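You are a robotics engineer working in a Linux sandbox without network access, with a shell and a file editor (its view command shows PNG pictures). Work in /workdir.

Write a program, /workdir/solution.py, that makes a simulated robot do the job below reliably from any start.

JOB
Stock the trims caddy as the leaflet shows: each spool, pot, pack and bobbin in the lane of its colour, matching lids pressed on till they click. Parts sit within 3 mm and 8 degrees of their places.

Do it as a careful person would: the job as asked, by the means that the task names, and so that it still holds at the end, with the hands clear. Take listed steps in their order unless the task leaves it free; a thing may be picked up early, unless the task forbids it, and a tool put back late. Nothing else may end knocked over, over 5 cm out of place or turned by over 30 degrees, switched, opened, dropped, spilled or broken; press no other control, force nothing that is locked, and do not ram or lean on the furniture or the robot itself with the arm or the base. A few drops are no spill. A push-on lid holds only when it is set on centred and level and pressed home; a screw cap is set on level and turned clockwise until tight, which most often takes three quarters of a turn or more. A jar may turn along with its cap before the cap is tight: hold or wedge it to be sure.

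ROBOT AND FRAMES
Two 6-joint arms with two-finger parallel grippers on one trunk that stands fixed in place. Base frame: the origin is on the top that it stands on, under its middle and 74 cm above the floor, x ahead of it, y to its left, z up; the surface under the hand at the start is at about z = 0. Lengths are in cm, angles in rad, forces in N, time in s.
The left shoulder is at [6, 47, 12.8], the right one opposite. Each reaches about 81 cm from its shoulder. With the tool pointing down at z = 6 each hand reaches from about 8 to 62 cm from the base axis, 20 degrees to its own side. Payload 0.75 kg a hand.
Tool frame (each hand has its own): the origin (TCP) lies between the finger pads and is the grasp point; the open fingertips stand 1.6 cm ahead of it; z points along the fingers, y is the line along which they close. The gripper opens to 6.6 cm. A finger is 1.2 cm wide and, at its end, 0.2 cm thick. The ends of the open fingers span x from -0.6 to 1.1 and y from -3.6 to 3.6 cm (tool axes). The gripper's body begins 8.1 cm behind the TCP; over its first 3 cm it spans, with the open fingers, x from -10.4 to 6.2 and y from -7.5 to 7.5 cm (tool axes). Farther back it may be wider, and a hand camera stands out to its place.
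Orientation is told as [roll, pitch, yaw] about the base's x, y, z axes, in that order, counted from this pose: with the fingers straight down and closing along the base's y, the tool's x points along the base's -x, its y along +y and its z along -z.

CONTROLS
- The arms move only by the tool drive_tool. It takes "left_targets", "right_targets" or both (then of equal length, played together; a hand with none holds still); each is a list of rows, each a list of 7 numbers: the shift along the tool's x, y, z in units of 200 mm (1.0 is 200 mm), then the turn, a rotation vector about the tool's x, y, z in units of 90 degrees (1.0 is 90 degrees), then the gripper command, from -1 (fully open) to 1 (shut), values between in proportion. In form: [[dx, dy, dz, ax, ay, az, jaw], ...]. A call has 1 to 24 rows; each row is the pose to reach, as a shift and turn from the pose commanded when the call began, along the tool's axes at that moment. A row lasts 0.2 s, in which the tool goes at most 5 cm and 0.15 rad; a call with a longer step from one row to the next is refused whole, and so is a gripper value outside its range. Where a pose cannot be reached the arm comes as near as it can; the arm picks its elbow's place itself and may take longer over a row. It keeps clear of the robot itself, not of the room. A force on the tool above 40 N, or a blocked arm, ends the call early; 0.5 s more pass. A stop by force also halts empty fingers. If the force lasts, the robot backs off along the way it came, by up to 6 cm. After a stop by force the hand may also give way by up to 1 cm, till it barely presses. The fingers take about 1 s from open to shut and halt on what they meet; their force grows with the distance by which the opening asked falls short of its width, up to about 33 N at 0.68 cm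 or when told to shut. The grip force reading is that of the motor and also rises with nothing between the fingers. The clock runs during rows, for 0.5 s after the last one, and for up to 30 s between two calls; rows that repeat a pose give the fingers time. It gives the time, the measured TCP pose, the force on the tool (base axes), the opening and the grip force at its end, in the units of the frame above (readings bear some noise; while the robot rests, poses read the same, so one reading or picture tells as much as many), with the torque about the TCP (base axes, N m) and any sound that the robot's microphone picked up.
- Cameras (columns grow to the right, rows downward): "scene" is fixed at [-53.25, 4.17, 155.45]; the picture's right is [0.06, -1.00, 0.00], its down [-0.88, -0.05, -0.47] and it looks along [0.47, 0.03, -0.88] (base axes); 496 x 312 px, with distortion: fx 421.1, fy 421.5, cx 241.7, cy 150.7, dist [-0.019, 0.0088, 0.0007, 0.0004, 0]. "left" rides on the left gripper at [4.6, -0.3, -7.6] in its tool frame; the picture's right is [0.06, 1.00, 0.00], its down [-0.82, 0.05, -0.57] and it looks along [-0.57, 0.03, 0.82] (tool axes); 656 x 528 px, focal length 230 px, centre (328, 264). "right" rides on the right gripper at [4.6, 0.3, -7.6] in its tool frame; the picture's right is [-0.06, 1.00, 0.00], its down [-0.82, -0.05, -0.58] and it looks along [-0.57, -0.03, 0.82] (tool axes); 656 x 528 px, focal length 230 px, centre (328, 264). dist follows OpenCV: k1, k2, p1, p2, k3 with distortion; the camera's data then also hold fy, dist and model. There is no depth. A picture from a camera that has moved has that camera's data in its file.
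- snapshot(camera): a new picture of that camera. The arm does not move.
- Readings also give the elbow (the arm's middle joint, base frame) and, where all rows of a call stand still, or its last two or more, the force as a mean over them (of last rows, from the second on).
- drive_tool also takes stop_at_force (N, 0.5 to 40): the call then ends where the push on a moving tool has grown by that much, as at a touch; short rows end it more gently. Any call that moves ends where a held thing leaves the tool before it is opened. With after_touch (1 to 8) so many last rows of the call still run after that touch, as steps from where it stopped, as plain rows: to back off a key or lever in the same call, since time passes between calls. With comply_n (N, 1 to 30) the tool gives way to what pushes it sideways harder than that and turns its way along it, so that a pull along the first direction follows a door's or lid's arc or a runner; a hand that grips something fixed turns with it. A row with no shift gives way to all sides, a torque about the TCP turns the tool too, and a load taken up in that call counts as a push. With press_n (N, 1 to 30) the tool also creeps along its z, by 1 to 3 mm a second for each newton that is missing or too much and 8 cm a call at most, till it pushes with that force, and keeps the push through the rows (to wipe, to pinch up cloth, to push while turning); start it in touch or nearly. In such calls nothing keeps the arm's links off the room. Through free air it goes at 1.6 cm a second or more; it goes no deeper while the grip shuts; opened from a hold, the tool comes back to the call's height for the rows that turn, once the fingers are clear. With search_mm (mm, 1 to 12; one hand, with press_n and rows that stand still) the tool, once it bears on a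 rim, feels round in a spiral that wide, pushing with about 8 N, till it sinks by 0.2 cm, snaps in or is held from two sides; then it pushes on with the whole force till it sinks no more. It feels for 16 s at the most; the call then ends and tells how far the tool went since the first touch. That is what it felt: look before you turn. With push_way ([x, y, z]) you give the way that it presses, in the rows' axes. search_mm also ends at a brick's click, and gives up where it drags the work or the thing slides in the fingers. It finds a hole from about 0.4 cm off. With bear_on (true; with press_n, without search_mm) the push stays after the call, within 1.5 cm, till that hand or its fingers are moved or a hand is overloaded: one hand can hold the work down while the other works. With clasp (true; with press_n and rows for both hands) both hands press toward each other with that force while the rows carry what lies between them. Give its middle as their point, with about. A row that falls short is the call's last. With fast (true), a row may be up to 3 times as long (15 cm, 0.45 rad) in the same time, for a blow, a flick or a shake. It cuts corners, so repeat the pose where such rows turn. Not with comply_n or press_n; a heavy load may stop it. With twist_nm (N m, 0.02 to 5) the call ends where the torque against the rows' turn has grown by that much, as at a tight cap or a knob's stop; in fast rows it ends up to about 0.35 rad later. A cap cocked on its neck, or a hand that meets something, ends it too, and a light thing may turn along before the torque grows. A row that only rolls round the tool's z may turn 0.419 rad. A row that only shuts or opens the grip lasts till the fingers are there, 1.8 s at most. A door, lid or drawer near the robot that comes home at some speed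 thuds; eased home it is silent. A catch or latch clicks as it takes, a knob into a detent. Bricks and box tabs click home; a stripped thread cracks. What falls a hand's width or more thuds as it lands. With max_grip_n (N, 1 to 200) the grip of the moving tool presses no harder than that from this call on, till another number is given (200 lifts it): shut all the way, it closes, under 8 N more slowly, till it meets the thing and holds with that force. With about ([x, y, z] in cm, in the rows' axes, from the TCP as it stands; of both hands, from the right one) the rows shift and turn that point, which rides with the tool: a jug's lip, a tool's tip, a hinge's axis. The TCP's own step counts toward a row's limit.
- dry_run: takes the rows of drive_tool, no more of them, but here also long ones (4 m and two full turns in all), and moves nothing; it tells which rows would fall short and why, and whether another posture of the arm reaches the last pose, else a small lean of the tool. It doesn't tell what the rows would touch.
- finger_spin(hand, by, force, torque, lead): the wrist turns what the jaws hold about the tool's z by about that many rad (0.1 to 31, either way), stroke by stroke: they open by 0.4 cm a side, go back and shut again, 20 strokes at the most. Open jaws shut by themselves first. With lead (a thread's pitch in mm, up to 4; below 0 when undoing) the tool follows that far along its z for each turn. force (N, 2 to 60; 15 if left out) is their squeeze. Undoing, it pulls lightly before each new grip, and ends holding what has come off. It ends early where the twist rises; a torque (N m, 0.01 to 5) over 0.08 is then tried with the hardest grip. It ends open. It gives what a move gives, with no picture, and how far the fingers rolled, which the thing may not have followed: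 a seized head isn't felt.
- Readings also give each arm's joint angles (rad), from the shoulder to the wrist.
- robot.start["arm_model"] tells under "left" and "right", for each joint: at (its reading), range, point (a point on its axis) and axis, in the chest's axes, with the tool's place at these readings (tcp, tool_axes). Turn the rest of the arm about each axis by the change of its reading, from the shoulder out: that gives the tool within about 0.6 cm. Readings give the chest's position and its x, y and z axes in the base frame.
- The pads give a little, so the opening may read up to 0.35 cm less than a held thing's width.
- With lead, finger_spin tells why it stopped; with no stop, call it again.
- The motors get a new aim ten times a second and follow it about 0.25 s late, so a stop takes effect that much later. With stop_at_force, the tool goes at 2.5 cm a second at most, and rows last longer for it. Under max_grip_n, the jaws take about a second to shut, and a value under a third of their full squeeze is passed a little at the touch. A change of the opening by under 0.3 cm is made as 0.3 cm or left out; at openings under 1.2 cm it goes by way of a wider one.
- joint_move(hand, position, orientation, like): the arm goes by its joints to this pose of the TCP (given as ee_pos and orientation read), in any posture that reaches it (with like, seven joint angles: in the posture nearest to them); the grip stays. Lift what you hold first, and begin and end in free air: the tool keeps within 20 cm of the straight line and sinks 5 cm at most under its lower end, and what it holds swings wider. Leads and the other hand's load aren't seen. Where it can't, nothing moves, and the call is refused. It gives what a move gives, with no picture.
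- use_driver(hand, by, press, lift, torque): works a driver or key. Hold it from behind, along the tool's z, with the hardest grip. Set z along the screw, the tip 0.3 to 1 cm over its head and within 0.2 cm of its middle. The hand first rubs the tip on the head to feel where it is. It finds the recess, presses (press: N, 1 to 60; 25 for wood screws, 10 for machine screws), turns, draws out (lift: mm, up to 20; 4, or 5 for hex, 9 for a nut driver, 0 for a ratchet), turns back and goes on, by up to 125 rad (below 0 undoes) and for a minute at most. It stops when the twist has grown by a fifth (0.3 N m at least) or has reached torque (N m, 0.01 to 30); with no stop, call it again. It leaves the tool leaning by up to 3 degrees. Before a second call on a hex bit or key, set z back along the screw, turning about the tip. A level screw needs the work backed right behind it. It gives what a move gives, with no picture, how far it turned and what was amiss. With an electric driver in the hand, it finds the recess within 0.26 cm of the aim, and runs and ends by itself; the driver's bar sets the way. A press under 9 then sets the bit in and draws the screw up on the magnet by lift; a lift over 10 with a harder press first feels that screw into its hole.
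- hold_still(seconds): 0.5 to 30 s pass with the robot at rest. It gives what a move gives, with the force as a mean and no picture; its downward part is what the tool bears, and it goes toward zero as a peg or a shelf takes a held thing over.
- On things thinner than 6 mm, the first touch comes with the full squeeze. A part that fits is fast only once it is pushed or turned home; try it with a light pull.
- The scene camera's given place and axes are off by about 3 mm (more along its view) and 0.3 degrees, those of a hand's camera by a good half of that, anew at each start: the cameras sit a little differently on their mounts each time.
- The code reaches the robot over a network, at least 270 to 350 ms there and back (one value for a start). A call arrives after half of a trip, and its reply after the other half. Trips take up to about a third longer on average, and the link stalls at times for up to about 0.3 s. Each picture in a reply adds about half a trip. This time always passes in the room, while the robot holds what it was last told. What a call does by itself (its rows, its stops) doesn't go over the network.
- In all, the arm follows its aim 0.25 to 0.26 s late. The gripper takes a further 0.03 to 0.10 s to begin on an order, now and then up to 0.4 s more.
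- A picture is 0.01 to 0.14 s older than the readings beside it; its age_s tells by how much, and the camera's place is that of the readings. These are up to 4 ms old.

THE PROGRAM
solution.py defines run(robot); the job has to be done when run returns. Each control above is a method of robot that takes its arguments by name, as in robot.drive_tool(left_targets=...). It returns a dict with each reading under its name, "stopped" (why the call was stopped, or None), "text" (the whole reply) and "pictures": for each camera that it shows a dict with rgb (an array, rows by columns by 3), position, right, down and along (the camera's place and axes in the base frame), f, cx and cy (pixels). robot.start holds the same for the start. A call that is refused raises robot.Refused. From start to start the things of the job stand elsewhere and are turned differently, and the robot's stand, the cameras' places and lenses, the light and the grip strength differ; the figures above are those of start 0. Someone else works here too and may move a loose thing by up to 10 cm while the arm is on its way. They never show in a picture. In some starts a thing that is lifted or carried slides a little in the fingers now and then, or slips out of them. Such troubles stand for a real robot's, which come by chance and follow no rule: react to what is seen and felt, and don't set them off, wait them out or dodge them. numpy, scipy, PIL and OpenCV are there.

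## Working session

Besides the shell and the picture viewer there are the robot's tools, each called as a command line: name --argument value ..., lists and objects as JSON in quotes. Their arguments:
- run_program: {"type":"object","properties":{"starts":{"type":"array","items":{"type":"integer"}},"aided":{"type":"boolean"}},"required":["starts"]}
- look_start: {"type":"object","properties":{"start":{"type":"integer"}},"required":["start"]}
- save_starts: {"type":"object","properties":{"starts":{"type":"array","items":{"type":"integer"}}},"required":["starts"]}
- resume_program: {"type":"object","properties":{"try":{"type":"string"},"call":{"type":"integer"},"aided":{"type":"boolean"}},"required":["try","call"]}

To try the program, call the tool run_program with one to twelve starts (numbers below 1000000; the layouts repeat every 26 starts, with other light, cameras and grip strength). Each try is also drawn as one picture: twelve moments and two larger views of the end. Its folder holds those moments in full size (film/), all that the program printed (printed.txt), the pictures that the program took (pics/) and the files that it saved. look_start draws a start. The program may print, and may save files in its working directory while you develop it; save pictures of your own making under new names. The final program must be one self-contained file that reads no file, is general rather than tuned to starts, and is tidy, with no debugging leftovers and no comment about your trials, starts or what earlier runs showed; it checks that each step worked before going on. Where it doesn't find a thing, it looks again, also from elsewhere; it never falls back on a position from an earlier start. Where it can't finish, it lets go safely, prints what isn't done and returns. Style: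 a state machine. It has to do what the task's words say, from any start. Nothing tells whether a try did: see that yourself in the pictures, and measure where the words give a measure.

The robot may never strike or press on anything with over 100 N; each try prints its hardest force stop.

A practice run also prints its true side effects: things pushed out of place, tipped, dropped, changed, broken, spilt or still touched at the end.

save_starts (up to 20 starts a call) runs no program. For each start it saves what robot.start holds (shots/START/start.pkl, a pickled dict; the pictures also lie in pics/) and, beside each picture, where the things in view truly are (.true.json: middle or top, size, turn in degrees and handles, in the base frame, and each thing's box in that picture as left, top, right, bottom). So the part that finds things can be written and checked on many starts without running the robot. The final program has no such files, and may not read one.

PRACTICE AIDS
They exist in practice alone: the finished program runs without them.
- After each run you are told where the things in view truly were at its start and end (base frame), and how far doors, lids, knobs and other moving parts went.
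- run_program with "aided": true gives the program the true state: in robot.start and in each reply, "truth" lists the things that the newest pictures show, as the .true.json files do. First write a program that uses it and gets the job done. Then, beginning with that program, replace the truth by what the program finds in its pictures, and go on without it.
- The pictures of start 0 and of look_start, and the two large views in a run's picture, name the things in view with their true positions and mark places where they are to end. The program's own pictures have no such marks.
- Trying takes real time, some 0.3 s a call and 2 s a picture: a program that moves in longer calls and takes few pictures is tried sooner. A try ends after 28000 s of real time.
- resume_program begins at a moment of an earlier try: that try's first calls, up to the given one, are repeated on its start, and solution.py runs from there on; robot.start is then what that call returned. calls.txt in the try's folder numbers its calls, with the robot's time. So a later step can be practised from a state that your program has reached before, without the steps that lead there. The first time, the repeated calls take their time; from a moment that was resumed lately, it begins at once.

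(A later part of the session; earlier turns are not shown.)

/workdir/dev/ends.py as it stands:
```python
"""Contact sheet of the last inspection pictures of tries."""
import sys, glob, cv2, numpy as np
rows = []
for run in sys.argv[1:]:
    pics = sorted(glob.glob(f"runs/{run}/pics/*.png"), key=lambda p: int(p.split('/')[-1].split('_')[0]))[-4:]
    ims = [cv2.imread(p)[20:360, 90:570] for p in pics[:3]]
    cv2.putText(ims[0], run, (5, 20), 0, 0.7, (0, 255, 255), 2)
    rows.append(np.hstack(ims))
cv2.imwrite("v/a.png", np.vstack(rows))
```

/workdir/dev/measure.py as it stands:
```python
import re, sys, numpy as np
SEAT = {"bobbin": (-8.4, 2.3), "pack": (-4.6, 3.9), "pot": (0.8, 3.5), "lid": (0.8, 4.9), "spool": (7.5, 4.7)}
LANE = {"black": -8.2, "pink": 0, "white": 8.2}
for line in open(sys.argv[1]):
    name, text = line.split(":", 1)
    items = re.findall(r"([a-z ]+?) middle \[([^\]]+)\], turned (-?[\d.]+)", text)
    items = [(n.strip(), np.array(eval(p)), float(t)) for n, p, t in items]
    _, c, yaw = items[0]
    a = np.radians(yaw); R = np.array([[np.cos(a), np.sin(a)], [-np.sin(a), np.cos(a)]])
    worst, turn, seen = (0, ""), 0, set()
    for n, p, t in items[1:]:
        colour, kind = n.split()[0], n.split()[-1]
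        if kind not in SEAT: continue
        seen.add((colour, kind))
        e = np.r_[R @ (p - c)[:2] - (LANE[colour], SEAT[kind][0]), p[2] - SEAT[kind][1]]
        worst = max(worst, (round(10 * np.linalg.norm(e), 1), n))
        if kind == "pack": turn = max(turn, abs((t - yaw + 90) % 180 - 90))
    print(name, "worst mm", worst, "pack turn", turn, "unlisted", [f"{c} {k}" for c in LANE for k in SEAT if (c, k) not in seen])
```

run_program --starts '[134,124,133,122,110,111,112,113,114,115,116,117]'

```text
start 134: the program ran to its end; ended at 1069 s after 541 calls; force stops 0; side effects: none; picture: runs/030_start134/film.png
truly, at the start (base frame, cm): trims caddy middle [31.8, -0.8, 2.9], turned -92.0 degrees; black trims spool middle [33.5, 18.9, 3.7], turned -125.0 degrees; black ring pot middle [50.4, -44.4, 2.1], turned -11.0 degrees; black hook tape pack middle [48.6, 11.8, 2.6], turned -66.0 degrees; black plastic bobbin middle [22.2, -39.7, 1.3], turned 9.0 degrees; pink trims spool middle [47.4, 31.2, 3.7], turned -98.0 degrees; pink ring pot middle [44.5, -19.2, 1.7], turned 114.0 degrees; pink hook tape pack middle [25.8, 22.1, 2.9], turned 106.0 degrees; pink plastic bobbin middle [26.7, -22.5, 1.3], turned 167.0 degrees; white trims spool middle [53.3, 20.7, 1.7], turned 84.0 degrees; white ring pot middle [50.4, -33.9, 2.1], turned 112.0 degrees; white hook tape pack middle [32.7, 34.3, 2.9], turned -111.0 degrees; white plastic bobbin middle [30.0, -34.1, 1.3], turned 135.0 degrees; black pot lid middle [36.5, -35.6, 1.3], turned -149.0 degrees; pink pot lid middle [37.1, -43.9, 1.3], turned -105.0 degrees; white pot lid middle [32.0, -23.5, 1.3], turned 171.0 degrees
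truly, at the end (base frame, cm): trims caddy middle [31.8, -0.8, 2.9], turned -92.0 degrees; black trims spool middle [39.7, 7.1, 4.7], turned -156.0 degrees; black ring pot middle [32.8, 7.3, 3.5], turned 62.0 degrees; black hook tape pack middle [27.4, 7.5, 3.9], turned -92.0 degrees; black plastic bobbin middle [23.7, 7.7, 2.3], turned 177.0 degrees; pink trims spool middle [39.4, -1.1, 4.7], turned -142.0 degrees; pink ring pot middle [32.6, -0.8, 3.5], turned 143.0 degrees; pink hook tape pack middle [27.3, -0.7, 3.9], turned 88.0 degrees; pink plastic bobbin middle [23.4, -0.5, 2.3], turned 144.0 degrees; white trims spool middle [39.0, -9.2, 4.7], turned -101.0 degrees; white ring pot middle [32.4, -9.0, 3.5], turned 167.0 degrees; white hook tape pack middle [27.0, -8.9, 3.9], turned 88.0 degrees; white plastic bobbin middle [23.1, -8.7, 2.3], turned 122.0 degrees; black pot lid middle [32.8, 7.3, 4.9], turned -86.0 degrees; pink pot lid middle [32.6, -0.8, 4.9], turned -45.0 degrees; white pot lid middle [32.4, -9.0, 4.9], turned -164.0 degrees
black bobbin: in place
pink bobbin: in place
white bobbin: in place
black pot: in place
pink pot: in place
white pot: in place
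black lid: in place
pink lid: in place
white lid: in place
black pack: in place
pink pack: in place
white pack: in place
black spool: it is not where it was
black spool: in place
pink spool: in place
white spool: in place
The caddy is stocked.

start 124: the program ran to its end; ended at 1098 s after 563 calls; force stops 0; side effects: none; picture: runs/030_start124/film.png
truly, at the start (base frame, cm): trims caddy middle [33.5, -0.3, 2.9], turned -87.0 degrees; black trims spool middle [33.0, 16.4, 3.7], turned 176.0 degrees; black ring pot middle [44.4, -33.9, 2.5], turned -173.0 degrees; black hook tape pack middle [49.5, 34.8, 2.1], turned -86.0 degrees; black plastic bobbin middle [15.3, -29.4, 0.5], turned -78.0 degrees; pink trims spool middle [40.3, 33.4, 3.7], turned 46.0 degrees; pink ring pot middle [44.0, -20.8, 2.5], turned 90.0 degrees; pink hook tape pack middle [31.1, 26.9, 2.9], turned -110.0 degrees; pink plastic bobbin middle [24.4, -21.3, 1.3], turned -11.0 degrees; white trims spool middle [47.4, 27.0, 3.7], turned -103.0 degrees; white ring pot middle [44.0, -28.0, 2.5], turned 90.0 degrees; white hook tape pack middle [24.5, 40.6, 0.8], turned 36.0 degrees; white plastic bobbin middle [21.2, -30.8, 1.0], turned 144.0 degrees; black pot lid middle [35.5, -28.0, 1.3], turned 90.0 degrees; pink pot lid middle [33.5, -37.3, 1.3], turned -70.0 degrees; white pot lid middle [36.6, -20.2, 1.3], turned 58.0 degrees
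truly, at the end (base frame, cm): trims caddy middle [33.4, -0.5, 2.9], turned -86.0 degrees; black trims spool middle [40.4, 8.2, 4.7], turned -175.0 degrees; black ring pot middle [33.7, 7.7, 3.5], turned -158.0 degrees; black hook tape pack middle [28.3, 7.4, 3.9], turned -86.0 degrees; black plastic bobbin middle [24.5, 7.1, 2.3], turned 48.0 degrees; pink trims spool middle [40.9, 0.0, 4.7], turned 8.0 degrees; pink ring pot middle [34.2, -0.5, 3.5], turned 103.0 degrees; pink hook tape pack middle [28.8, -0.8, 3.9], turned -86.0 degrees; pink plastic bobbin middle [25.0, -1.0, 2.3], turned -49.0 degrees; white trims spool middle [41.5, -8.2, 4.7], turned -167.0 degrees; white ring pot middle [34.8, -8.6, 3.5], turned 124.0 degrees; white hook tape pack middle [29.4, -9.0, 3.9], turned 94.0 degrees; white plastic bobbin middle [25.6, -9.2, 2.3], turned 137.0 degrees; black pot lid middle [33.7, 7.7, 4.9], turned 153.0 degrees; pink pot lid middle [34.2, -0.5, 4.9], turned -41.0 degrees; white pot lid middle [34.8, -8.6, 4.9], turned 71.0 degrees
black bobbin: in place
pink bobbin: in place
white bobbin: in place
black pot: in place
pink pot: in place
white pot: in place
black lid: in place
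pink lid: in place
white lid: in place
black pack: in place
pink pack: in place
white pack: in place
black spool: in place
pink spool: in place
white spool: in place
The caddy is stocked.

start 133: the program ran to its end; ended at 1111 s after 545 calls; force stops 0; side effects: none; picture: runs/030_start133/film.png
truly, at the start (base frame, cm): trims caddy middle [32.2, -1.8, 2.9], turned -91.0 degrees; black trims spool middle [47.7, 34.6, 3.7], turned -171.0 degrees; black ring pot middle [45.1, -37.6, 2.5], turned -155.0 degrees; black hook tape pack middle [33.9, 43.4, 0.8], turned -178.0 degrees; black plastic bobbin middle [21.2, -27.2, 1.0], turned 57.0 degrees; pink trims spool middle [24.1, 15.5, 2.9], turned -101.0 degrees; pink ring pot middle [44.0, -20.8, 2.5], turned 90.0 degrees; pink hook tape pack middle [32.2, 25.2, 2.9], turned 161.0 degrees; pink plastic bobbin middle [21.6, -21.4, 1.2], turned -175.0 degrees; white trims spool middle [40.4, 15.3, 1.7], turned 159.0 degrees; white ring pot middle [28.4, -18.8, 2.5], turned 41.0 degrees; white hook tape pack middle [24.4, 35.4, 2.9], turned 176.0 degrees; white plastic bobbin middle [22.0, -41.0, 0.5], turned -165.0 degrees; black pot lid middle [43.3, -30.8, 1.3], turned -148.0 degrees; pink pot lid middle [33.1, -27.7, 1.3], turned 175.0 degrees; white pot lid middle [35.5, -20.8, 1.3], turned 90.0 degrees
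truly, at the end (base frame, cm): trims caddy middle [32.1, -1.9, 2.9], turned -91.0 degrees; black trims spool middle [39.7, 6.1, 4.7], turned 157.0 degrees; black ring pot middle [33.0, 6.3, 3.5], turned -110.0 degrees; black hook tape pack middle [27.7, 6.3, 3.9], turned -91.0 degrees; pink trims spool middle [39.6, -2.0, 4.7], turned -105.0 degrees; pink ring pot middle [32.9, -1.9, 3.5], turned 114.0 degrees; pink hook tape pack middle [27.6, -1.9, 3.9], turned -91.0 degrees; pink plastic bobbin middle [23.7, -1.8, 2.3], turned 13.0 degrees; white trims spool middle [39.5, -10.2, 4.7], turned 98.0 degrees; white ring pot middle [32.8, -10.1, 3.5], turned 48.0 degrees; white hook tape pack middle [27.4, -10.0, 3.9], turned 89.0 degrees; white plastic bobbin middle [23.6, -10.0, 2.3], turned 147.0 degrees; black pot lid middle [33.0, 6.3, 4.9], turned -111.0 degrees; pink pot lid middle [32.9, -1.9, 4.9], turned -166.0 degrees; white pot lid middle [32.8, -10.1, 4.9], turned 110.0 degrees; pink sleep shorts middle [33.9, 56.0, 3.2], its own corners (two of the hem, then the upper outer ends) [[37.9, 60.8, 0.1], [26.9, 58.9, 0.1], [25.2, 61.1, 2.5], [38.2, 65.1, 0.5]], the middle of its top edge [25.4, 56.8, 4.5], 19% lying open
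black bobbin: in place
pink bobbin: in place
white bobbin: in place
black pot: in place
pink pot: in place
white pot: in place
black lid: in place
pink lid: in place
white lid: in place
black pack: in place
pink pack: in place
white pack: in place
black spool: in place
pink spool: in place
white spool: in place
The caddy is stocked.

start 122: the program ran to its end; ended at 1009 s after 522 calls; force stops 0; side effects: none; picture: runs/030_start122/film.png
truly, at the start (base frame, cm): trims caddy middle [31.7, 5.5, 2.9], turned -91.0 degrees; black trims spool middle [46.2, 20.1, 2.9], turned -133.0 degrees; black ring pot middle [46.6, -35.2, 2.2], turned -34.0 degrees; black hook tape pack middle [23.9, 23.7, 2.9], turned -122.0 degrees; black plastic bobbin middle [15.0, -29.1, 0.5], turned 143.0 degrees; pink trims spool middle [38.2, 31.8, 3.7], turned 82.0 degrees; pink ring pot middle [42.8, -15.4, 2.5], turned -123.0 degrees; pink hook tape pack middle [25.1, 33.4, 2.9], turned -176.0 degrees; pink plastic bobbin middle [21.4, -18.6, 1.1], turned -50.0 degrees; white trims spool middle [33.1, 42.6, 3.7], turned -156.0 degrees; white ring pot middle [48.0, -22.5, 2.5], turned 100.0 degrees; white hook tape pack middle [23.4, 42.8, 2.9], turned -156.0 degrees; white plastic bobbin middle [28.4, -31.5, 1.3], turned 60.0 degrees; black pot lid middle [35.4, -21.7, 1.3], turned -145.0 degrees; pink pot lid middle [35.4, -34.4, 1.3], turned -124.0 degrees; white pot lid middle [34.9, -13.1, 1.3], turned 35.0 degrees
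truly, at the end (base frame, cm): trims caddy middle [31.7, 5.5, 2.9], turned -91.0 degrees; black trims spool middle [39.3, 13.6, 4.7], turned -138.0 degrees; black ring pot middle [32.6, 13.7, 3.5], turned 65.0 degrees; black hook tape pack middle [27.1, 13.7, 3.9], turned -91.0 degrees; black plastic bobbin middle [23.4, 13.7, 2.3], turned -55.0 degrees; pink trims spool middle [39.2, 5.3, 4.7], turned 33.0 degrees; pink ring pot middle [32.5, 5.5, 3.5], turned -105.0 degrees; pink hook tape pack middle [27.1, 5.6, 3.9], turned -91.0 degrees; pink plastic bobbin middle [23.2, 5.5, 2.3], turned 157.0 degrees; white trims spool middle [39.1, -2.8, 4.7], turned -166.0 degrees; white ring pot middle [32.4, -2.7, 3.5], turned 132.0 degrees; white hook tape pack middle [27.1, -2.8, 3.9], turned 89.0 degrees; white plastic bobbin middle [23.2, -2.6, 2.3], turned 50.0 degrees; black pot lid middle [32.6, 13.7, 4.9], turned -92.0 degrees; pink pot lid middle [32.5, 5.5, 4.9], turned -83.0 degrees; white pot lid middle [32.4, -2.7, 4.9], turned 50.0 degrees
black bobbin: in place
pink bobbin: in place
white bobbin: in place
black pot: in place
pink pot: in place
white pot: in place
black lid: in place
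pink lid: in place
white lid: in place
black pack: in place
pink pack: in place
white pack: in place
black spool: in place
pink spool: in place
white spool: in place
The caddy is stocked.

start 110: the program ran to its end; ended at 1037 s after 526 calls; force stops 0; side effects: none; picture: runs/030_start110/film.png
truly, at the start (base frame, cm): trims caddy middle [24.4, 5.9, 2.9], turned 159.0 degrees; black trims spool middle [35.9, 35.7, 3.7], turned 172.0 degrees; black ring pot middle [29.9, -12.6, 2.5], turned 167.0 degrees; black hook tape pack middle [48.9, 37.7, 2.9], turned 17.0 degrees; black plastic bobbin middle [22.9, -26.8, 1.3], turned 4.0 degrees; pink trims spool middle [41.9, 36.9, 3.7], turned -80.0 degrees; pink ring pot middle [44.0, -15.8, 2.5], turned 90.0 degrees; pink hook tape pack middle [32.5, 44.7, 2.9], turned -43.0 degrees; pink plastic bobbin middle [24.0, -11.7, 1.2], turned -118.0 degrees; white trims spool middle [41.5, 26.9, 3.7], turned -42.0 degrees; white ring pot middle [44.0, -23.0, 2.5], turned 90.0 degrees; white hook tape pack middle [24.1, 37.2, 2.9], turned 138.0 degrees; white plastic bobbin middle [31.2, -35.4, 0.5], turned 162.0 degrees; black pot lid middle [21.3, -18.6, 1.1], turned -23.0 degrees; pink pot lid middle [31.9, -25.8, 1.3], turned -33.0 degrees; white pot lid middle [35.5, -15.8, 1.3], turned 90.0 degrees
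truly, at the end (base frame, cm): trims caddy middle [24.4, 5.8, 2.9], turned 159.0 degrees; black trims spool middle [29.3, -4.2, 4.7], turned 122.0 degrees; black ring pot middle [31.7, 2.1, 3.5], turned 173.0 degrees; black hook tape pack middle [33.7, 7.1, 3.9], turned -21.0 degrees; pink trims spool middle [21.7, -1.2, 4.7], turned -152.0 degrees; pink ring pot middle [24.1, 5.2, 3.5], turned 121.0 degrees; pink hook tape pack middle [26.1, 10.1, 3.9], turned 159.0 degrees; white trims spool middle [14.0, 1.9, 4.7], turned -94.0 degrees; white ring pot middle [16.5, 8.1, 3.5], turned 132.0 degrees; white hook tape pack middle [18.4, 13.1, 3.9], turned -21.0 degrees; white plastic bobbin middle [19.8, 16.7, 2.3], turned 141.0 degrees; black pot lid middle [31.7, 2.1, 4.9], turned -118.0 degrees; pink pot lid middle [24.1, 5.2, 4.9], turned -4.0 degrees; white pot lid middle [16.5, 8.1, 4.9], turned 113.0 degrees; spool board middle [35.6, 35.0, 0.4], turned -88.0 degrees; pink sleep shorts middle [33.9, 61.0, 3.2], its own corners (two of the hem, then the upper outer ends) [[37.9, 65.8, 0.1], [26.9, 63.9, 0.1], [25.2, 66.1, 2.5], [38.2, 70.1, 0.5]], the middle of its top edge [25.4, 61.8, 4.5], 19% lying open
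black bobbin: in place
pink bobbin: in place
white bobbin: in place
black pot: in place
pink pot: in place
white pot: in place
black lid: in place
pink lid: in place
white lid: in place
black pack: in place
pink pack: in place
white pack: in place
black spool: in place
pink spool: in place
white spool: in place
The caddy is stocked.

start 111: the program ran to its end; ended at 1228 s after 632 calls; force stops 0; side effects: none; picture: runs/030_start111/film.png
truly, at the start (base frame, cm): trims caddy middle [34.7, 9.4, 2.9], turned -91.0 degrees; black trims spool middle [41.2, 45.5, 3.7], turned -115.0 degrees; black ring pot middle [48.4, -24.7, 2.5], turned 82.0 degrees; black hook tape pack middle [43.7, 26.1, 2.1], turned -1.0 degrees; black plastic bobbin middle [24.8, -29.7, 1.0], turned -77.0 degrees; pink trims spool middle [36.9, 26.1, 2.9], turned -53.0 degrees; pink ring pot middle [44.5, -7.9, 2.5], turned 27.0 degrees; pink hook tape pack middle [27.3, 35.7, 2.9], turned -9.0 degrees; pink plastic bobbin middle [26.9, -7.7, 1.3], turned -75.0 degrees; white trims spool middle [53.8, 44.9, 1.7], turned -93.0 degrees; white ring pot middle [37.4, -25.5, 2.5], turned 110.0 degrees; white hook tape pack middle [27.0, 48.2, 2.9], turned 67.0 degrees; white plastic bobbin middle [12.3, -18.7, 0.5], turned -60.0 degrees; black pot lid middle [34.4, -18.6, 1.3], turned 10.0 degrees; pink pot lid middle [21.6, -15.7, 1.2], turned -80.0 degrees; white pot lid middle [37.3, -8.3, 1.3], turned -91.0 degrees
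truly, at the end (base frame, cm): trims caddy middle [34.7, 9.3, 2.9], turned -91.0 degrees; black trims spool middle [42.4, 17.4, 4.7], turned -164.0 degrees; black ring pot middle [35.6, 17.5, 3.5], turned 161.0 degrees; black hook tape pack middle [30.1, 17.6, 3.9], turned 89.0 degrees; black plastic bobbin middle [26.4, 17.7, 2.3], turned 151.0 degrees; pink trims spool middle [42.1, 9.3, 4.7], turned -73.0 degrees; pink ring pot middle [35.4, 9.3, 3.5], turned 42.0 degrees; pink hook tape pack middle [30.1, 9.4, 3.9], turned 89.0 degrees; pink plastic bobbin middle [26.2, 9.5, 2.3], turned -27.0 degrees; white trims spool middle [42.1, 1.1, 4.7], turned -156.0 degrees; white ring pot middle [35.3, 1.1, 3.5], turned 126.0 degrees; white hook tape pack middle [29.9, 1.2, 3.9], turned 89.0 degrees; white plastic bobbin middle [26.1, 1.2, 2.3], turned -126.0 degrees; black pot lid middle [35.6, 17.5, 4.9], turned 64.0 degrees; pink pot lid middle [35.4, 9.3, 4.9], turned -113.0 degrees; white pot lid middle [35.3, 1.1, 4.9], turned -86.0 degrees
black bobbin: in place
pink bobbin: in place
white bobbin: it is not where it was
white bobbin: in place
black pot: in place
pink pot: in place
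white pot: in place
black lid: in place
pink lid: in place
white lid: in place
black pack: in place
pink pack: in place
white pack: in place
black spool: in place
pink spool: in place
white spool: in place
The caddy is stocked.

start 112: the program ran to its end; ended at 1158 s after 577 calls; force stops 0; side effects: none; picture: runs/030_start112/film.png
truly, at the start (base frame, cm): trims caddy middle [32.0, 9.5, 2.9], turned -90.0 degrees; black trims spool middle [54.4, 38.4, 1.7], turned 89.0 degrees; black ring pot middle [43.6, -24.0, 2.5], turned -168.0 degrees; black hook tape pack middle [26.7, 26.6, 2.1], turned -158.0 degrees; black plastic bobbin middle [25.1, -15.5, 1.3], turned 110.0 degrees; pink trims spool middle [33.7, 40.2, 3.7], turned -178.0 degrees; pink ring pot middle [44.0, -10.8, 2.5], turned 90.0 degrees; pink hook tape pack middle [26.3, 37.5, 2.9], turned 139.0 degrees; pink plastic bobbin middle [30.2, -17.2, 1.3], turned -61.0 degrees; white trims spool middle [37.7, 26.3, 2.9], turned 75.0 degrees; white ring pot middle [45.7, -16.3, 2.5], turned -88.0 degrees; white hook tape pack middle [26.7, 49.9, 2.9], turned 172.0 degrees; black pot lid middle [37.0, -18.9, 1.3], turned -166.0 degrees; pink pot lid middle [49.6, -27.0, 1.2], turned 174.0 degrees; white pot lid middle [35.5, -7.1, 1.3], turned -137.0 degrees; pot board middle [35.5, -18.0, 0.4], turned -90.0 degrees
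truly, at the end (base frame, cm): trims caddy middle [32.0, 9.5, 2.9], turned -90.0 degrees; black trims spool middle [39.5, 17.6, 4.7], turned -58.0 degrees; black ring pot middle [32.8, 17.6, 3.5], turned -93.0 degrees; black hook tape pack middle [27.4, 17.6, 3.9], turned -90.0 degrees; black plastic bobbin middle [23.6, 17.7, 2.3], turned -13.0 degrees; pink trims spool middle [39.5, 9.5, 4.7], turned 151.0 degrees; pink ring pot middle [32.8, 9.4, 3.5], turned 71.0 degrees; pink hook tape pack middle [27.3, 9.5, 3.9], turned 90.0 degrees; pink plastic bobbin middle [23.6, 9.5, 2.3], turned -78.0 degrees; white trims spool middle [39.5, 1.2, 4.7], turned 42.0 degrees; white ring pot middle [32.8, 1.2, 3.5], turned -58.0 degrees; white hook tape pack middle [27.4, 1.3, 3.9], turned 90.0 degrees; white plastic bobbin middle [23.6, 1.3, 2.3], turned -69.0 degrees; black pot lid middle [32.8, 17.6, 4.9], turned -77.0 degrees; pink pot lid middle [32.8, 9.4, 4.9], turned -113.0 degrees; white pot lid middle [32.8, 1.2, 4.9], turned -152.0 degrees
black bobbin: in place
pink bobbin: in place
white bobbin: in place
black pot: in place
pink pot: in place
white pot: in place
black lid: in place
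pink lid: in place
white lid: in place
black pack: in place
pink pack: in place
white pack: in place
black spool: in place
pink spool: in place
white spool: in place
The caddy is stocked.

start 113: the program ran to its end; ended at 1099 s after 564 calls; force stops 0; side effects: none; picture: runs/030_start113/film.png
truly, at the start (base frame, cm): trims caddy middle [33.2, 0.2, 2.9], turned -92.0 degrees; black trims spool middle [53.4, 27.6, 1.7], turned -93.0 degrees; black ring pot middle [50.7, -35.0, 2.2], turned 156.0 degrees; black hook tape pack middle [35.7, 31.2, 2.9], turned -72.0 degrees; black plastic bobbin middle [18.3, -29.8, 0.5], turned 96.0 degrees; pink trims spool middle [31.5, 14.5, 2.8], turned -174.0 degrees; pink ring pot middle [42.6, -17.4, 2.5], turned 173.0 degrees; pink hook tape pack middle [24.8, 28.4, 2.9], turned 174.0 degrees; pink plastic bobbin middle [23.9, -22.5, 1.3], turned 154.0 degrees; white trims spool middle [25.3, 21.4, 3.7], turned -48.0 degrees; white ring pot middle [47.0, -25.2, 2.5], turned -18.0 degrees; white hook tape pack middle [33.5, 43.5, 1.4], turned 143.0 degrees; white plastic bobbin middle [23.3, -36.6, 1.3], turned 141.0 degrees; black pot lid middle [36.3, -28.0, 1.3], turned 89.0 degrees; pink pot lid middle [36.2, -35.2, 1.3], turned 89.0 degrees; white pot lid middle [36.4, -20.8, 1.3], turned 89.0 degrees
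truly, at the end (base frame, cm): trims caddy middle [33.2, 0.2, 2.9], turned -92.0 degrees; black trims spool middle [41.0, 8.1, 4.7], turned -41.0 degrees; black ring pot middle [34.2, 8.3, 3.5], turned -148.0 degrees; black hook tape pack middle [28.9, 8.4, 3.9], turned -92.0 degrees; black plastic bobbin middle [25.0, 8.6, 2.3], turned -116.0 degrees; pink trims spool middle [40.7, 0.0, 4.7], turned 168.0 degrees; pink ring pot middle [34.1, 0.2, 3.5], turned -173.0 degrees; pink hook tape pack middle [28.6, 0.3, 3.9], turned -92.0 degrees; pink plastic bobbin middle [24.8, 0.4, 2.3], turned 112.0 degrees; white trims spool middle [40.5, -8.2, 4.7], turned -20.0 degrees; white ring pot middle [33.8, -8.1, 3.5], turned 7.0 degrees; white hook tape pack middle [28.5, -8.0, 3.9], turned 88.0 degrees; white plastic bobbin middle [24.6, -7.8, 2.3], turned 125.0 degrees; black pot lid middle [34.2, 8.3, 4.9], turned 98.0 degrees; pink pot lid middle [34.1, 0.2, 4.9], turned 123.0 degrees; white pot lid middle [33.8, -8.1, 4.9], turned 108.0 degrees
black bobbin: in place
pink bobbin: in place
white bobbin: in place
black pot: in place
pink pot: in place
white pot: in place
black lid: in place
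pink lid: in place
white lid: in place
black pack: in place
pink pack: in place
white pack: in place
black spool: in place
pink spool: in place
white spool: in place
The caddy is stocked.

start 114: the program ran to its end; ended at 1159 s after 582 calls; force stops 0; side effects: none; picture: runs/030_start114/film.png
truly, at the start (base frame, cm): trims caddy middle [35.0, 8.4, 2.9], turned -85.0 degrees; black trims spool middle [49.9, 23.9, 1.7], turned -176.0 degrees; black ring pot middle [24.5, -10.8, 2.5], turned 65.0 degrees; black hook tape pack middle [28.4, 26.7, 2.6], turned 109.0 degrees; pink trims spool middle [45.0, 37.0, 3.7], turned -9.0 degrees; pink ring pot middle [43.6, -12.1, 2.5], turned 93.0 degrees; pink hook tape pack middle [31.0, 34.0, 2.9], turned -110.0 degrees; pink plastic bobbin middle [31.9, -16.4, 1.3], turned 93.0 degrees; white trims spool middle [37.2, 44.2, 3.7], turned 31.0 degrees; white ring pot middle [43.2, -24.6, 2.5], turned -137.0 degrees; white hook tape pack middle [26.6, 42.9, 2.9], turned -56.0 degrees; white plastic bobbin middle [23.2, -24.2, 1.3], turned -9.0 degrees; black pot lid middle [37.2, -16.6, 1.3], turned -172.0 degrees; pink pot lid middle [34.3, -27.8, 1.3], turned 123.0 degrees; white pot lid middle [35.5, -10.8, 1.3], turned 90.0 degrees; pot board middle [35.5, -18.0, 0.4], turned -90.0 degrees
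truly, at the end (base frame, cm): trims caddy middle [34.9, 8.3, 2.9], turned -85.0 degrees; black trims spool middle [41.6, 17.1, 4.7], turned -70.0 degrees; black ring pot middle [34.9, 16.6, 3.5], turned 102.0 degrees; black hook tape pack middle [29.5, 16.0, 3.9], turned 95.0 degrees; black plastic bobbin middle [25.8, 15.7, 2.3], turned 81.0 degrees; pink trims spool middle [42.4, 9.0, 4.7], turned -38.0 degrees; pink ring pot middle [35.7, 8.3, 3.5], turned 108.0 degrees; pink hook tape pack middle [30.3, 7.9, 3.9], turned -84.0 degrees; pink plastic bobbin middle [26.6, 7.5, 2.3], turned 86.0 degrees; white trims spool middle [43.2, 0.9, 4.7], turned -20.0 degrees; white ring pot middle [36.6, 0.3, 3.5], turned -102.0 degrees; white hook tape pack middle [31.2, -0.3, 3.9], turned -85.0 degrees; white plastic bobbin middle [27.4, -0.6, 2.3], turned -64.0 degrees; black pot lid middle [34.9, 16.6, 4.9], turned -115.0 degrees; pink pot lid middle [35.7, 8.3, 4.9], turned 108.0 degrees; white pot lid middle [36.6, 0.3, 4.9], turned 106.0 degrees
black bobbin: in place
pink bobbin: in place
white bobbin: in place
black pot: in place
pink pot: in place
white pot: in place
black lid: in place
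pink lid: in place
white lid: in place
black pack: in place
pink pack: in place
white pack: in place
black spool: in place
pink spool: in place
white spool: in place
The caddy is stocked.

start 115: the program ran to its end; ended at 1010 s after 523 calls; force stops 0; side effects: none; picture: runs/030_start115/film.png
truly, at the start (base frame, cm): trims caddy middle [32.0, -0.5, 2.9], turned -90.0 degrees; black trims spool middle [38.6, 31.0, 3.7], turned -157.0 degrees; black ring pot middle [29.8, -17.9, 2.5], turned 162.0 degrees; black hook tape pack middle [43.3, 17.1, 2.6], turned 70.0 degrees; black plastic bobbin middle [22.9, -38.3, 1.3], turned 87.0 degrees; pink trims spool middle [24.6, 14.8, 2.6], turned 10.0 degrees; pink ring pot middle [44.0, -20.8, 2.5], turned 90.0 degrees; pink hook tape pack middle [26.3, 28.8, 2.9], turned 161.0 degrees; pink plastic bobbin middle [21.3, -22.4, 1.0], turned 55.0 degrees; white trims spool middle [36.0, 23.1, 3.7], turned 9.0 degrees; white ring pot middle [44.0, -28.0, 2.5], turned 90.0 degrees; white hook tape pack middle [27.8, 39.6, 2.9], turned 7.0 degrees; white plastic bobbin middle [24.2, -29.2, 1.3], turned 35.0 degrees; black pot lid middle [32.4, -27.2, 1.3], turned -11.0 degrees; pink pot lid middle [35.5, -35.2, 1.3], turned 90.0 degrees; white pot lid middle [37.3, -17.9, 1.3], turned -115.0 degrees
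truly, at the end (base frame, cm): trims caddy middle [32.0, -0.6, 2.9], turned -90.0 degrees; black trims spool middle [39.5, 7.6, 4.7], turned 176.0 degrees; black hook tape pack middle [27.4, 7.6, 3.9], turned 90.0 degrees; black plastic bobbin middle [23.6, 7.6, 2.3], turned -124.0 degrees; pink trims spool middle [39.5, -0.5, 4.7], turned -141.0 degrees; pink ring pot middle [32.7, -0.6, 3.5], turned 116.0 degrees; pink hook tape pack middle [27.5, -0.7, 3.9], turned -90.0 degrees; pink plastic bobbin middle [23.6, -0.6, 2.3], turned -107.0 degrees; white trims spool middle [39.5, -8.8, 4.7], turned -48.0 degrees; white ring pot middle [32.8, -8.7, 3.5], turned 109.0 degrees; white hook tape pack middle [27.4, -8.9, 3.9], turned -90.0 degrees; white plastic bobbin middle [23.6, -8.8, 2.3], turned 3.0 degrees; black pot lid middle [32.7, 7.6, 4.9], turned 47.0 degrees; pink pot lid middle [32.7, -0.6, 4.9], turned 133.0 degrees; white pot lid middle [32.8, -8.7, 4.9], turned -104.0 degrees; pink sleep shorts middle [33.9, 56.0, 3.2], its own corners (two of the hem, then the upper outer ends) [[37.9, 60.9, 0.1], [26.9, 58.9, 0.1], [25.2, 61.2, 2.5], [38.2, 65.2, 0.5]], the middle of its top edge [25.4, 56.9, 4.5], 19% lying open
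black bobbin: in place
pink bobbin: in place
white bobbin: it is not where it was
white bobbin: in place
black pot: in place
pink pot: in place
white pot: in place
black lid: in place
pink lid: in place
white lid: in place
black pack: in place
pink pack: in place
white pack: in place
black spool: in place
pink spool: in place
white spool: in place
The caddy is stocked.

start 116: the program ran to its end; ended at 1105 s after 558 calls; force stops 0; side effects: none; picture: runs/030_start116/film.png
truly, at the start (base frame, cm): trims caddy middle [30.6, 2.2, 2.9], turned 166.0 degrees; black trims spool middle [53.1, 31.1, 1.7], turned 76.0 degrees; black ring pot middle [42.1, -32.8, 2.5], turned -94.0 degrees; black hook tape pack middle [46.1, 20.6, 2.9], turned 157.0 degrees; black plastic bobbin middle [15.2, -29.4, 0.5], turned -74.0 degrees; pink trims spool middle [37.2, 21.7, 3.7], turned -156.0 degrees; pink ring pot middle [43.0, -19.3, 2.5], turned -27.0 degrees; pink hook tape pack middle [32.3, 36.8, 2.9], turned -24.0 degrees; pink plastic bobbin middle [21.2, -21.8, 1.0], turned 165.0 degrees; white trims spool middle [45.6, 45.1, 1.7], turned 177.0 degrees; white ring pot middle [45.5, -26.7, 2.5], turned -77.0 degrees; white hook tape pack middle [27.9, 29.9, 2.9], turned 8.0 degrees; white plastic bobbin middle [23.8, -29.4, 1.3], turned -160.0 degrees; black pot lid middle [35.5, -28.0, 1.3], turned 90.0 degrees; pink pot lid middle [35.7, -37.4, 1.3], turned 135.0 degrees; white pot lid middle [31.4, -17.1, 1.3], turned -169.0 degrees
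truly, at the end (base frame, cm): trims caddy middle [30.5, 2.2, 2.9], turned 166.0 degrees; black trims spool middle [36.7, -7.1, 4.7], turned 122.0 degrees; black ring pot middle [38.4, -0.5, 3.5], turned -53.0 degrees; black hook tape pack middle [39.5, 4.8, 3.9], turned 166.0 degrees; black plastic bobbin middle [40.5, 8.4, 2.3], turned 111.0 degrees; pink trims spool middle [28.7, -5.0, 4.7], turned 170.0 degrees; pink ring pot middle [30.4, 1.5, 3.5], turned -2.0 degrees; pink hook tape pack middle [31.7, 6.6, 3.9], turned 166.0 degrees; pink plastic bobbin middle [32.6, 10.4, 2.3], turned 85.0 degrees; white trims spool middle [20.7, -3.0, 4.7], turned 98.0 degrees; white ring pot middle [22.4, 3.4, 3.5], turned -33.0 degrees; white hook tape pack middle [23.7, 8.6, 3.9], turned -14.0 degrees; white plastic bobbin middle [24.6, 12.4, 2.3], turned -178.0 degrees; black pot lid middle [38.4, -0.5, 4.9], turned 125.0 degrees; pink pot lid middle [30.4, 1.5, 4.9], turned 177.0 degrees; white pot lid middle [22.4, 3.4, 4.9], turned -137.0 degrees
black bobbin: in place
pink bobbin: in place
white bobbin: in place
black pot: in place
pink pot: in place
white pot: in place
black lid: in place
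pink lid: in place
white lid: in place
black pack: in place
pink pack: in place
white pack: in place
black spool: in place
pink spool: in place
white spool: in place
The caddy is stocked.

start 117: the program ran to its end; ended at 977 s after 504 calls; force stops 0; side effects: none; picture: runs/030_start117/film.png
truly, at the start (base frame, cm): trims caddy middle [24.7, 0.2, 2.9], turned -159.0 degrees; black trims spool middle [34.3, 34.6, 3.7], turned 43.0 degrees; black ring pot middle [49.4, -32.2, 2.2], turned -70.0 degrees; black hook tape pack middle [47.7, 29.9, 2.9], turned 66.0 degrees; black plastic bobbin middle [23.8, -38.1, 1.3], turned 48.0 degrees; pink trims spool middle [43.6, 19.5, 3.7], turned -84.0 degrees; pink ring pot middle [42.6, -20.3, 2.5], turned 93.0 degrees; pink hook tape pack middle [31.2, 27.6, 2.9], turned -11.0 degrees; pink plastic bobbin middle [21.6, -24.3, 1.3], turned 170.0 degrees; white trims spool middle [48.0, 36.4, 3.7], turned -114.0 degrees; white ring pot middle [39.8, -27.0, 2.5], turned 3.0 degrees; white hook tape pack middle [28.3, 36.4, 2.9], turned -85.0 degrees; white plastic bobbin middle [17.3, -36.3, 0.5], turned 105.0 degrees; black pot lid middle [33.6, -28.8, 1.3], turned 47.0 degrees; pink pot lid middle [39.2, -38.3, 1.3], turned -98.0 degrees; white pot lid middle [33.1, -21.4, 1.3], turned -19.0 degrees
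truly, at the end (base frame, cm): trims caddy middle [24.7, 0.2, 2.9], turned -160.0 degrees; black trims spool middle [35.1, -4.0, 4.7], turned 15.0 degrees; black ring pot middle [32.7, 2.3, 3.5], turned -15.0 degrees; black hook tape pack middle [30.8, 7.4, 3.9], turned 20.0 degrees; black plastic bobbin middle [29.5, 10.9, 2.3], turned -49.0 degrees; pink trims spool middle [27.4, -6.9, 4.7], turned -122.0 degrees; pink ring pot middle [25.0, -0.6, 3.5], turned 126.0 degrees; pink hook tape pack middle [23.1, 4.5, 3.9], turned 21.0 degrees; pink plastic bobbin middle [21.8, 8.1, 2.3], turned -155.0 degrees; white trims spool middle [19.7, -9.7, 4.7], turned -173.0 degrees; white ring pot middle [17.4, -3.4, 3.5], turned 39.0 degrees; white hook tape pack middle [15.5, 1.7, 3.9], turned -159.0 degrees; white plastic bobbin middle [14.1, 5.2, 2.3], turned 155.0 degrees; black pot lid middle [32.7, 2.3, 4.9], turned 83.0 degrees; pink pot lid middle [25.0, -0.6, 4.9], turned -42.0 degrees; white pot lid middle [17.4, -3.4, 4.9], turned 6.0 degrees
black bobbin: in place
pink bobbin: in place
white bobbin: in place
black pot: in place
pink pot: in place
white pot: in place
black lid: in place
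pink lid: in place
white lid: in place
black pack: in place
pink pack: in place
white pack: in place
black spool: in place
pink spool: in place
white spool: in place
The caddy is stocked.
```

```bash
cd /workdir && cat > v/end030.txt <<'EOF'
134: trims caddy middle [31.8, -0.8, 2.9], turned -92.0 degrees; black trims spool middle [39.7, 7.1, 4.7], turned -156.0 degrees; black ring pot middle [32.8, 7.3, 3.5], turned 62.0 degrees; black hook tape pack middle [27.4, 7.5, 3.9], turned -92.0 degrees; black plastic bobbin middle [23.7, 7.7, 2.3], turned 177.0 degrees; pink trims spool middle [39.4, -1.1, 4.7], turned -142.0 degrees; pink ring pot middle [32.6, -0.8, 3.5], turned 143.0 degrees; pink hook tape pack middle [27.3, -0.7, 3.9], turned 88.0 degrees; pink plastic bobbin middle [23.4, -0.5, 2.3], turned 144.0 degrees; white trims spool middle [39.0, -9.2, 4.7], turned -101.0 degrees; white ring pot middle [32.4, -9.0, 3.5], turned 167.0 degrees; white hook tape pack middle [27.0, -8.9, 3.9], turned 88.0 degrees; white plastic bobbin middle [23.1, -8.7, 2.3], turned 122.0 degrees; black pot lid middle [32.8, 7.3, 4.9], turned -86.0 degrees; pink pot lid middle [32.6, -0.8, 4.9], turned -45.0 degrees; white pot lid middle [32.4, -9.0, 4.9], turned -164.0 degrees
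124: trims caddy middle [33.4, -0.5, 2.9], turned -86.0 degrees; black trims spool middle [40.4, 8.2, 4.7], turned -175.0 degrees; black ring pot middle [33.7, 7.7, 3.5], turned -158.0 degrees; black hook tape pack middle [28.3, 7.4, 3.9], turned -86.0 degrees; black plastic bobbin middle [24.5, 7.1, 2.3], turned 48.0 degrees; pink trims spool middle [40.9, 0.0, 4.7], turned 8.0 degrees; pink ring pot middle [34.2, -0.5, 3.5], turned 103.0 degrees; pink hook tape pack middle [28.8, -0.8, 3.9], turned -86.0 degrees; pink plastic bobbin middle [25.0, -1.0, 2.3], turned -49.0 degrees; white trims spool middle [41.5, -8.2, 4.7], turned -167.0 degrees; white ring pot middle [34.8, -8.6, 3.5], turned 124.0 degrees; white hook tape pack middle [29.4, -9.0, 3.9], turned 94.0 degrees; white plastic bobbin middle [25.6, -9.2, 2.3], turned 137.0 degrees; black pot lid middle [33.7, 7.7, 4.9], turned 153.0 degrees; pink pot lid middle [34.2, -0.5, 4.9], turned -41.0 degrees; white pot lid middle [34.8, -8.6, 4.9], turned 71.0 degrees
133: trims caddy middle [32.1, -1.9, 2.9], turned -91.0 degrees; black trims spool middle [39.7, 6.1, 4.7], turned 157.0 degrees; black ring pot middle [33.0, 6.3, 3.5], turned -110.0 degrees; black hook tape pack middle [27.7, 6.3, 3.9], turned -91.0 degrees; pink trims spool middle [39.6, -2.0, 4.7], turned -105.0 degrees; pink ring pot middle [32.9, -1.9, 3.5], turned 114.0 degrees; pink hook tape pack middle [27.6, -1.9, 3.9], turned -91.0 degrees; pink plastic bobbin middle [23.7, -1.8, 2.3], turned 13.0 degrees; white trims spool middle [39.5, -10.2, 4.7], turned 98.0 degrees; white ring pot middle [32.8, -10.1, 3.5], turned 48.0 degrees; white hook tape pack middle [27.4, -10.0, 3.9], turned 89.0 degrees; white plastic bobbin middle [23.6, -10.0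, 2.3], turned 147.0 degrees; black pot lid middle [33.0, 6.3, 4.9], turned -111.0 degrees; pink pot lid middle [32.9, -1.9, 4.9], turned -166.0 degrees; white pot lid middle [32.8, -10.1, 4.9], turned 110.0 degrees
122: trims caddy middle [31.7, 5.5, 2.9], turned -91.0 degrees; black trims spool middle [39.3, 13.6, 4.7], turned -138.0 degrees; black ring pot middle [32.6, 13.7, 3.5], turned 65.0 degrees; black hook tape pack middle [27.1, 13.7, 3.9], turned -91.0 degrees; black plastic bobbin middle [23.4, 13.7, 2.3], turned -55.0 degrees; pink trims spool middle [39.2, 5.3, 4.7], turned 33.0 degrees; pink ring pot middle [32.5, 5.5, 3.5], turned -105.0 degrees; pink hook tape pack middle [27.1, 5.6, 3.9], turned -91.0 degrees; pink plastic bobbin middle [23.2, 5.5, 2.3], turned 157.0 degrees; white trims spool middle [39.1, -2.8, 4.7], turned -166.0 degrees; white ring pot middle [32.4, -2.7, 3.5], turned 132.0 degrees; white hook tape pack middle [27.1, -2.8, 3.9], turned 89.0 degrees; white plastic bobbin middle [23.2, -2.6, 2.3], turned 50.0 degrees; black pot lid middle [32.6, 13.7, 4.9], turned -92.0 degrees; pink pot lid middle [32.5, 5.5, 4.9], turned -83.0 degrees; white pot lid middle [32.4, -2.7, 4.9], turned 50.0 degrees
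110: trims caddy middle [24.4, 5.8, 2.9], turned 159.0 degrees; black trims spool middle [29.3, -4.2, 4.7], turned 122.0 degrees; black ring pot middle [31.7, 2.1, 3.5], turned 173.0 degrees; black hook tape pack middle [33.7, 7.1, 3.9], turned -21.0 degrees; pink trims spool middle [21.7, -1.2, 4.7], turned -152.0 degrees; pink ring pot middle [24.1, 5.2, 3.5], turned 121.0 degrees; pink hook tape pack middle [26.1, 10.1, 3.9], turned 159.0 degrees; white trims spool middle [14.0, 1.9, 4.7], turned -94.0 degrees; white ring pot middle [16.5, 8.1, 3.5], turned 132.0 degrees; white hook tape pack middle [18.4, 13.1, 3.9], turned -21.0 degrees; white plastic bobbin middle [19.8, 16.7, 2.3], turned 141.0 degrees; black pot lid middle [31.7, 2.1, 4.9], turned -118.0 degrees; pink pot lid middle [24.1, 5.2, 4.9], turned -4.0 degrees; white pot lid middle [16.5, 8.1, 4.9], turned 113.0 degrees
111: trims caddy middle [34.7, 9.3, 2.9], turned -91.0 degrees; black trims spool middle [42.4, 17.4, 4.7], turned -164.0 degrees; black ring pot middle [35.6, 17.5, 3.5], turned 161.0 degrees; black hook tape pack middle [30.1, 17.6, 3.9], turned 89.0 degrees; black plastic bobbin middle [26.4, 17.7, 2.3], turned 151.0 degrees; pink trims spool middle [42.1, 9.3, 4.7], turned -73.0 degrees; pink ring pot middle [35.4, 9.3, 3.5], turned 42.0 degrees; pink hook tape pack middle [30.1, 9.4, 3.9], turned 89.0 degrees; pink plastic bobbin middle [26.2, 9.5, 2.3], turned -27.0 degrees; white trims spool middle [42.1, 1.1, 4.7], turned -156.0 degrees; white ring pot middle [35.3, 1.1, 3.5], turned 126.0 degrees; white hook tape pack middle [29.9, 1.2, 3.9], turned 89.0 degrees; white plastic bobbin middle [26.1, 1.2, 2.3], turned -126.0 degrees; black pot lid middle [35.6, 17.5, 4.9], turned 64.0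 degrees; pink pot lid middle [35.4, 9.3, 4.9], turned -113.0 degrees; white pot lid middle [35.3, 1.1, 4.9], turned -86.0 degrees
112: trims caddy middle [32.0, 9.5, 2.9], turned -90.0 degrees; black trims spool middle [39.5, 17.6, 4.7], turned -58.0 degrees; black ring pot middle [32.8, 17.6, 3.5], turned -93.0 degrees; black hook tape pack middle [27.4, 17.6, 3.9], turned -90.0 degrees; black plastic bobbin middle [23.6, 17.7, 2.3], turned -13.0 degrees; pink trims spool middle [39.5, 9.5, 4.7], turned 151.0 degrees; pink ring pot middle [32.8, 9.4, 3.5], turned 71.0 degrees; pink hook tape pack middle [27.3, 9.5, 3.9], turned 90.0 degrees; pink plastic bobbin middle [23.6, 9.5, 2.3], turned -78.0 degrees; white trims spool middle [39.5, 1.2, 4.7], turned 42.0 degrees; white ring pot middle [32.8, 1.2, 3.5], turned -58.0 degrees; white hook tape pack middle [27.4, 1.3, 3.9], turned 90.0 degrees; white plastic bobbin middle [23.6, 1.3, 2.3], turned -69.0 degrees; black pot lid middle [32.8, 17.6, 4.9], turned -77.0 degrees; pink pot lid middle [32.8, 9.4, 4.9], turned -113.0 degrees; white pot lid middle [32.8, 1.2, 4.9], turned -152.0 degrees
113: trims caddy middle [33.2, 0.2, 2.9], turned -92.0 degrees; black trims spool middle [41.0, 8.1, 4.7], turned -41.0 degrees; black ring pot middle [34.2, 8.3, 3.5], turned -148.0 degrees; black hook tape pack middle [28.9, 8.4, 3.9], turned -92.0 degrees; black plastic bobbin middle [25.0, 8.6, 2.3], turned -116.0 degrees; pink trims spool middle [40.7, 0.0, 4.7], turned 168.0 degrees; pink ring pot middle [34.1, 0.2, 3.5], turned -173.0 degrees; pink hook tape pack middle [28.6, 0.3, 3.9], turned -92.0 degrees; pink plastic bobbin middle [24.8, 0.4, 2.3], turned 112.0 degrees; white trims spool middle [40.5, -8.2, 4.7], turned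 -20.0 degrees; white ring pot middle [33.8, -8.1, 3.5], turned 7.0 degrees; white hook tape pack middle [28.5, -8.0, 3.9], turned 88.0 degrees; white plastic bobbin middle [24.6, -7.8, 2.3], turned 125.0 degrees; black pot lid middle [34.2, 8.3, 4.9], turned 98.0 degrees; pink pot lid middle [34.1, 0.2, 4.9], turned 123.0 degrees; white pot lid middle [33.8, -8.1, 4.9], turned 108.0 degrees
114: trims caddy middle [34.9, 8.3, 2.9], turned -85.0 degrees; black trims spool middle [41.6, 17.1, 4.7], turned -70.0 degrees; black ring pot middle [34.9, 16.6, 3.5], turned 102.0 degrees; black hook tape pack middle [29.5, 16.0, 3.9], turned 95.0 degrees; black plastic bobbin middle [25.8, 15.7, 2.3], turned 81.0 degrees; pink trims spool middle [42.4, 9.0, 4.7], turned -38.0 degrees; pink ring pot middle [35.7, 8.3, 3.5], turned 108.0 degrees; pink hook tape pack middle [30.3, 7.9, 3.9], turned -84.0 degrees; pink plastic bobbin middle [26.6, 7.5, 2.3], turned 86.0 degrees; white trims spool middle [43.2, 0.9, 4.7], turned -20.0 degrees; white ring pot middle [36.6, 0.3, 3.5], turned -102.0 degrees; white hook tape pack middle [31.2, -0.3, 3.9], turned -85.0 degrees; white plastic bobbin middle [27.4, -0.6, 2.3], turned -64.0 degrees; black pot lid middle [34.9, 16.6, 4.9], turned -115.0 degrees; pink pot lid middle [35.7, 8.3, 4.9], turned 108.0 degrees; white pot lid middle [36.6, 0.3, 4.9], turned 106.0 degrees
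115: trims caddy middle [32.0, -0.6, 2.9], turned -90.0 degrees; black trims spool middle [39.5, 7.6, 4.7], turned 176.0 degrees; black hook tape pack middle [27.4, 7.6, 3.9], turned 90.0 degrees; black plastic bobbin middle [23.6, 7.6, 2.3], turned -124.0 degrees; pink trims spool middle [39.5, -0.5, 4.7], turned -141.0 degrees; pink ring pot middle [32.7, -0.6, 3.5], turned 116.0 degrees; pink hook tape pack middle [27.5, -0.7, 3.9], turned -90.0 degrees; pink plastic bobbin middle [23.6, -0.6, 2.3], turned -107.0 degrees; white trims spool middle [39.5, -8.8, 4.7], turned -48.0 degrees; white ring pot middle [32.8, -8.7, 3.5], turned 109.0 degrees; white hook tape pack middle [27.4, -8.9, 3.9], turned -90.0 degrees; white plastic bobbin middle [23.6, -8.8, 2.3], turned 3.0 degrees; black pot lid middle [32.7, 7.6, 4.9], turned 47.0 degrees; pink pot lid middle [32.7, -0.6, 4.9], turned 133.0 degrees; white pot lid middle [32.8, -8.7, 4.9], turned -104.0 degrees
116: trims caddy middle [30.5, 2.2, 2.9], turned 166.0 degrees; black trims spool middle [36.7, -7.1, 4.7], turned 122.0 degrees; black ring pot middle [38.4, -0.5, 3.5], turned -53.0 degrees; black hook tape pack middle [39.5, 4.8, 3.9], turned 166.0 degrees; black plastic bobbin middle [40.5, 8.4, 2.3], turned 111.0 degrees; pink trims spool middle [28.7, -5.0, 4.7], turned 170.0 degrees; pink ring pot middle [30.4, 1.5, 3.5], turned -2.0 degrees; pink hook tape pack middle [31.7, 6.6, 3.9], turned 166.0 degrees; pink plastic bobbin middle [32.6, 10.4, 2.3], turned 85.0 degrees; white trims spool middle [20.7, -3.0, 4.7], turned 98.0 degrees; white ring pot middle [22.4, 3.4, 3.5], turned -33.0 degrees; white hook tape pack middle [23.7, 8.6, 3.9], turned -14.0 degrees; white plastic bobbin middle [24.6, 12.4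, 2.3], turned -178.0 degrees; black pot lid middle [38.4, -0.5, 4.9], turned 125.0 degrees; pink pot lid middle [30.4, 1.5, 4.9], turned 177.0 degrees; white pot lid middle [22.4, 3.4, 4.9], turned -137.0 degrees
117: trims caddy middle [24.7, 0.2, 2.9], turned -160.0 degrees; black trims spool middle [35.1, -4.0, 4.7], turned 15.0 degrees; black ring pot middle [32.7, 2.3, 3.5], turned -15.0 degrees; black hook tape pack middle [30.8, 7.4, 3.9], turned 20.0 degrees; black plastic bobbin middle [29.5, 10.9, 2.3], turned -49.0 degrees; pink trims spool middle [27.4, -6.9, 4.7], turned -122.0 degrees; pink ring pot middle [25.0, -0.6, 3.5], turned 126.0 degrees; pink hook tape pack middle [23.1, 4.5, 3.9], turned 21.0 degrees; pink plastic bobbin middle [21.8, 8.1, 2.3], turned -155.0 degrees; white trims spool middle [19.7, -9.7, 4.7], turned -173.0 degrees; white ring pot middle [17.4, -3.4, 3.5], turned 39.0 degrees; white hook tape pack middle [15.5, 1.7, 3.9], turned -159.0 degrees; white plastic bobbin middle [14.1, 5.2, 2.3], turned 155.0 degrees; black pot lid middle [32.7, 2.3, 4.9], turned 83.0 degrees; pink pot lid middle [25.0, -0.6, 4.9], turned -42.0 degrees; white pot lid middle [17.4, -3.4, 4.9], turned 6.0 degrees
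EOF
python dev/measure.py v/end030.txt; python dev/ends.py 030_start133 030_start110 030_start115; for s in 134 124 133 122 110 111 112 113 114 115 116 117; do echo $s $(tail -1 runs/030_start$s/printed.txt) $(grep -i -E "force|hardest" runs/030_start$s/printed.txt | head -1); done
```

```text
134 worst mm (np.float64(1.2), 'black trims spool') pack turn 0 unlisted []
124 worst mm (np.float64(0.9), 'pink plastic bobbin') pack turn 0 unlisted []
133 worst mm (np.float64(1.3), 'pink hook tape pack') pack turn 0 unlisted ['black bobbin']
122 worst mm (np.float64(2.3), 'white hook tape pack') pack turn 0 unlisted []
110 worst mm (np.float64(1.7), 'white trims spool') pack turn 0 unlisted ['black bobbin', 'pink bobbin']
111 worst mm (np.float64(1.6), 'pink trims spool') pack turn 0 unlisted []
112 worst mm (np.float64(1.0), 'white trims spool') pack turn 0 unlisted []
113 worst mm (np.float64(2.5), 'white hook tape pack') pack turn 0 unlisted []
114 worst mm (np.float64(2.1), 'white ring pot') pack turn 1.0 unlisted []
115 worst mm (np.float64(1.4), 'pink hook tape pack') pack turn 0 unlisted ['black pot']
116 worst mm (np.float64(1.5), 'black ring pot') pack turn 0 unlisted []
117 worst mm (np.float64(1.5), 'white trims spool') pack turn 1.0 unlisted []
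134 The caddy is stocked.
124 The caddy is stocked.
133 The caddy is stocked.
122 The caddy is stocked.
110 The caddy is stocked.
111 The caddy is stocked.
112 The caddy is stocked.
113 The caddy is stocked.
114 The caddy is stocked.
115 The caddy is stocked.
116 The caddy is stocked.
117 The caddy is stocked.
```

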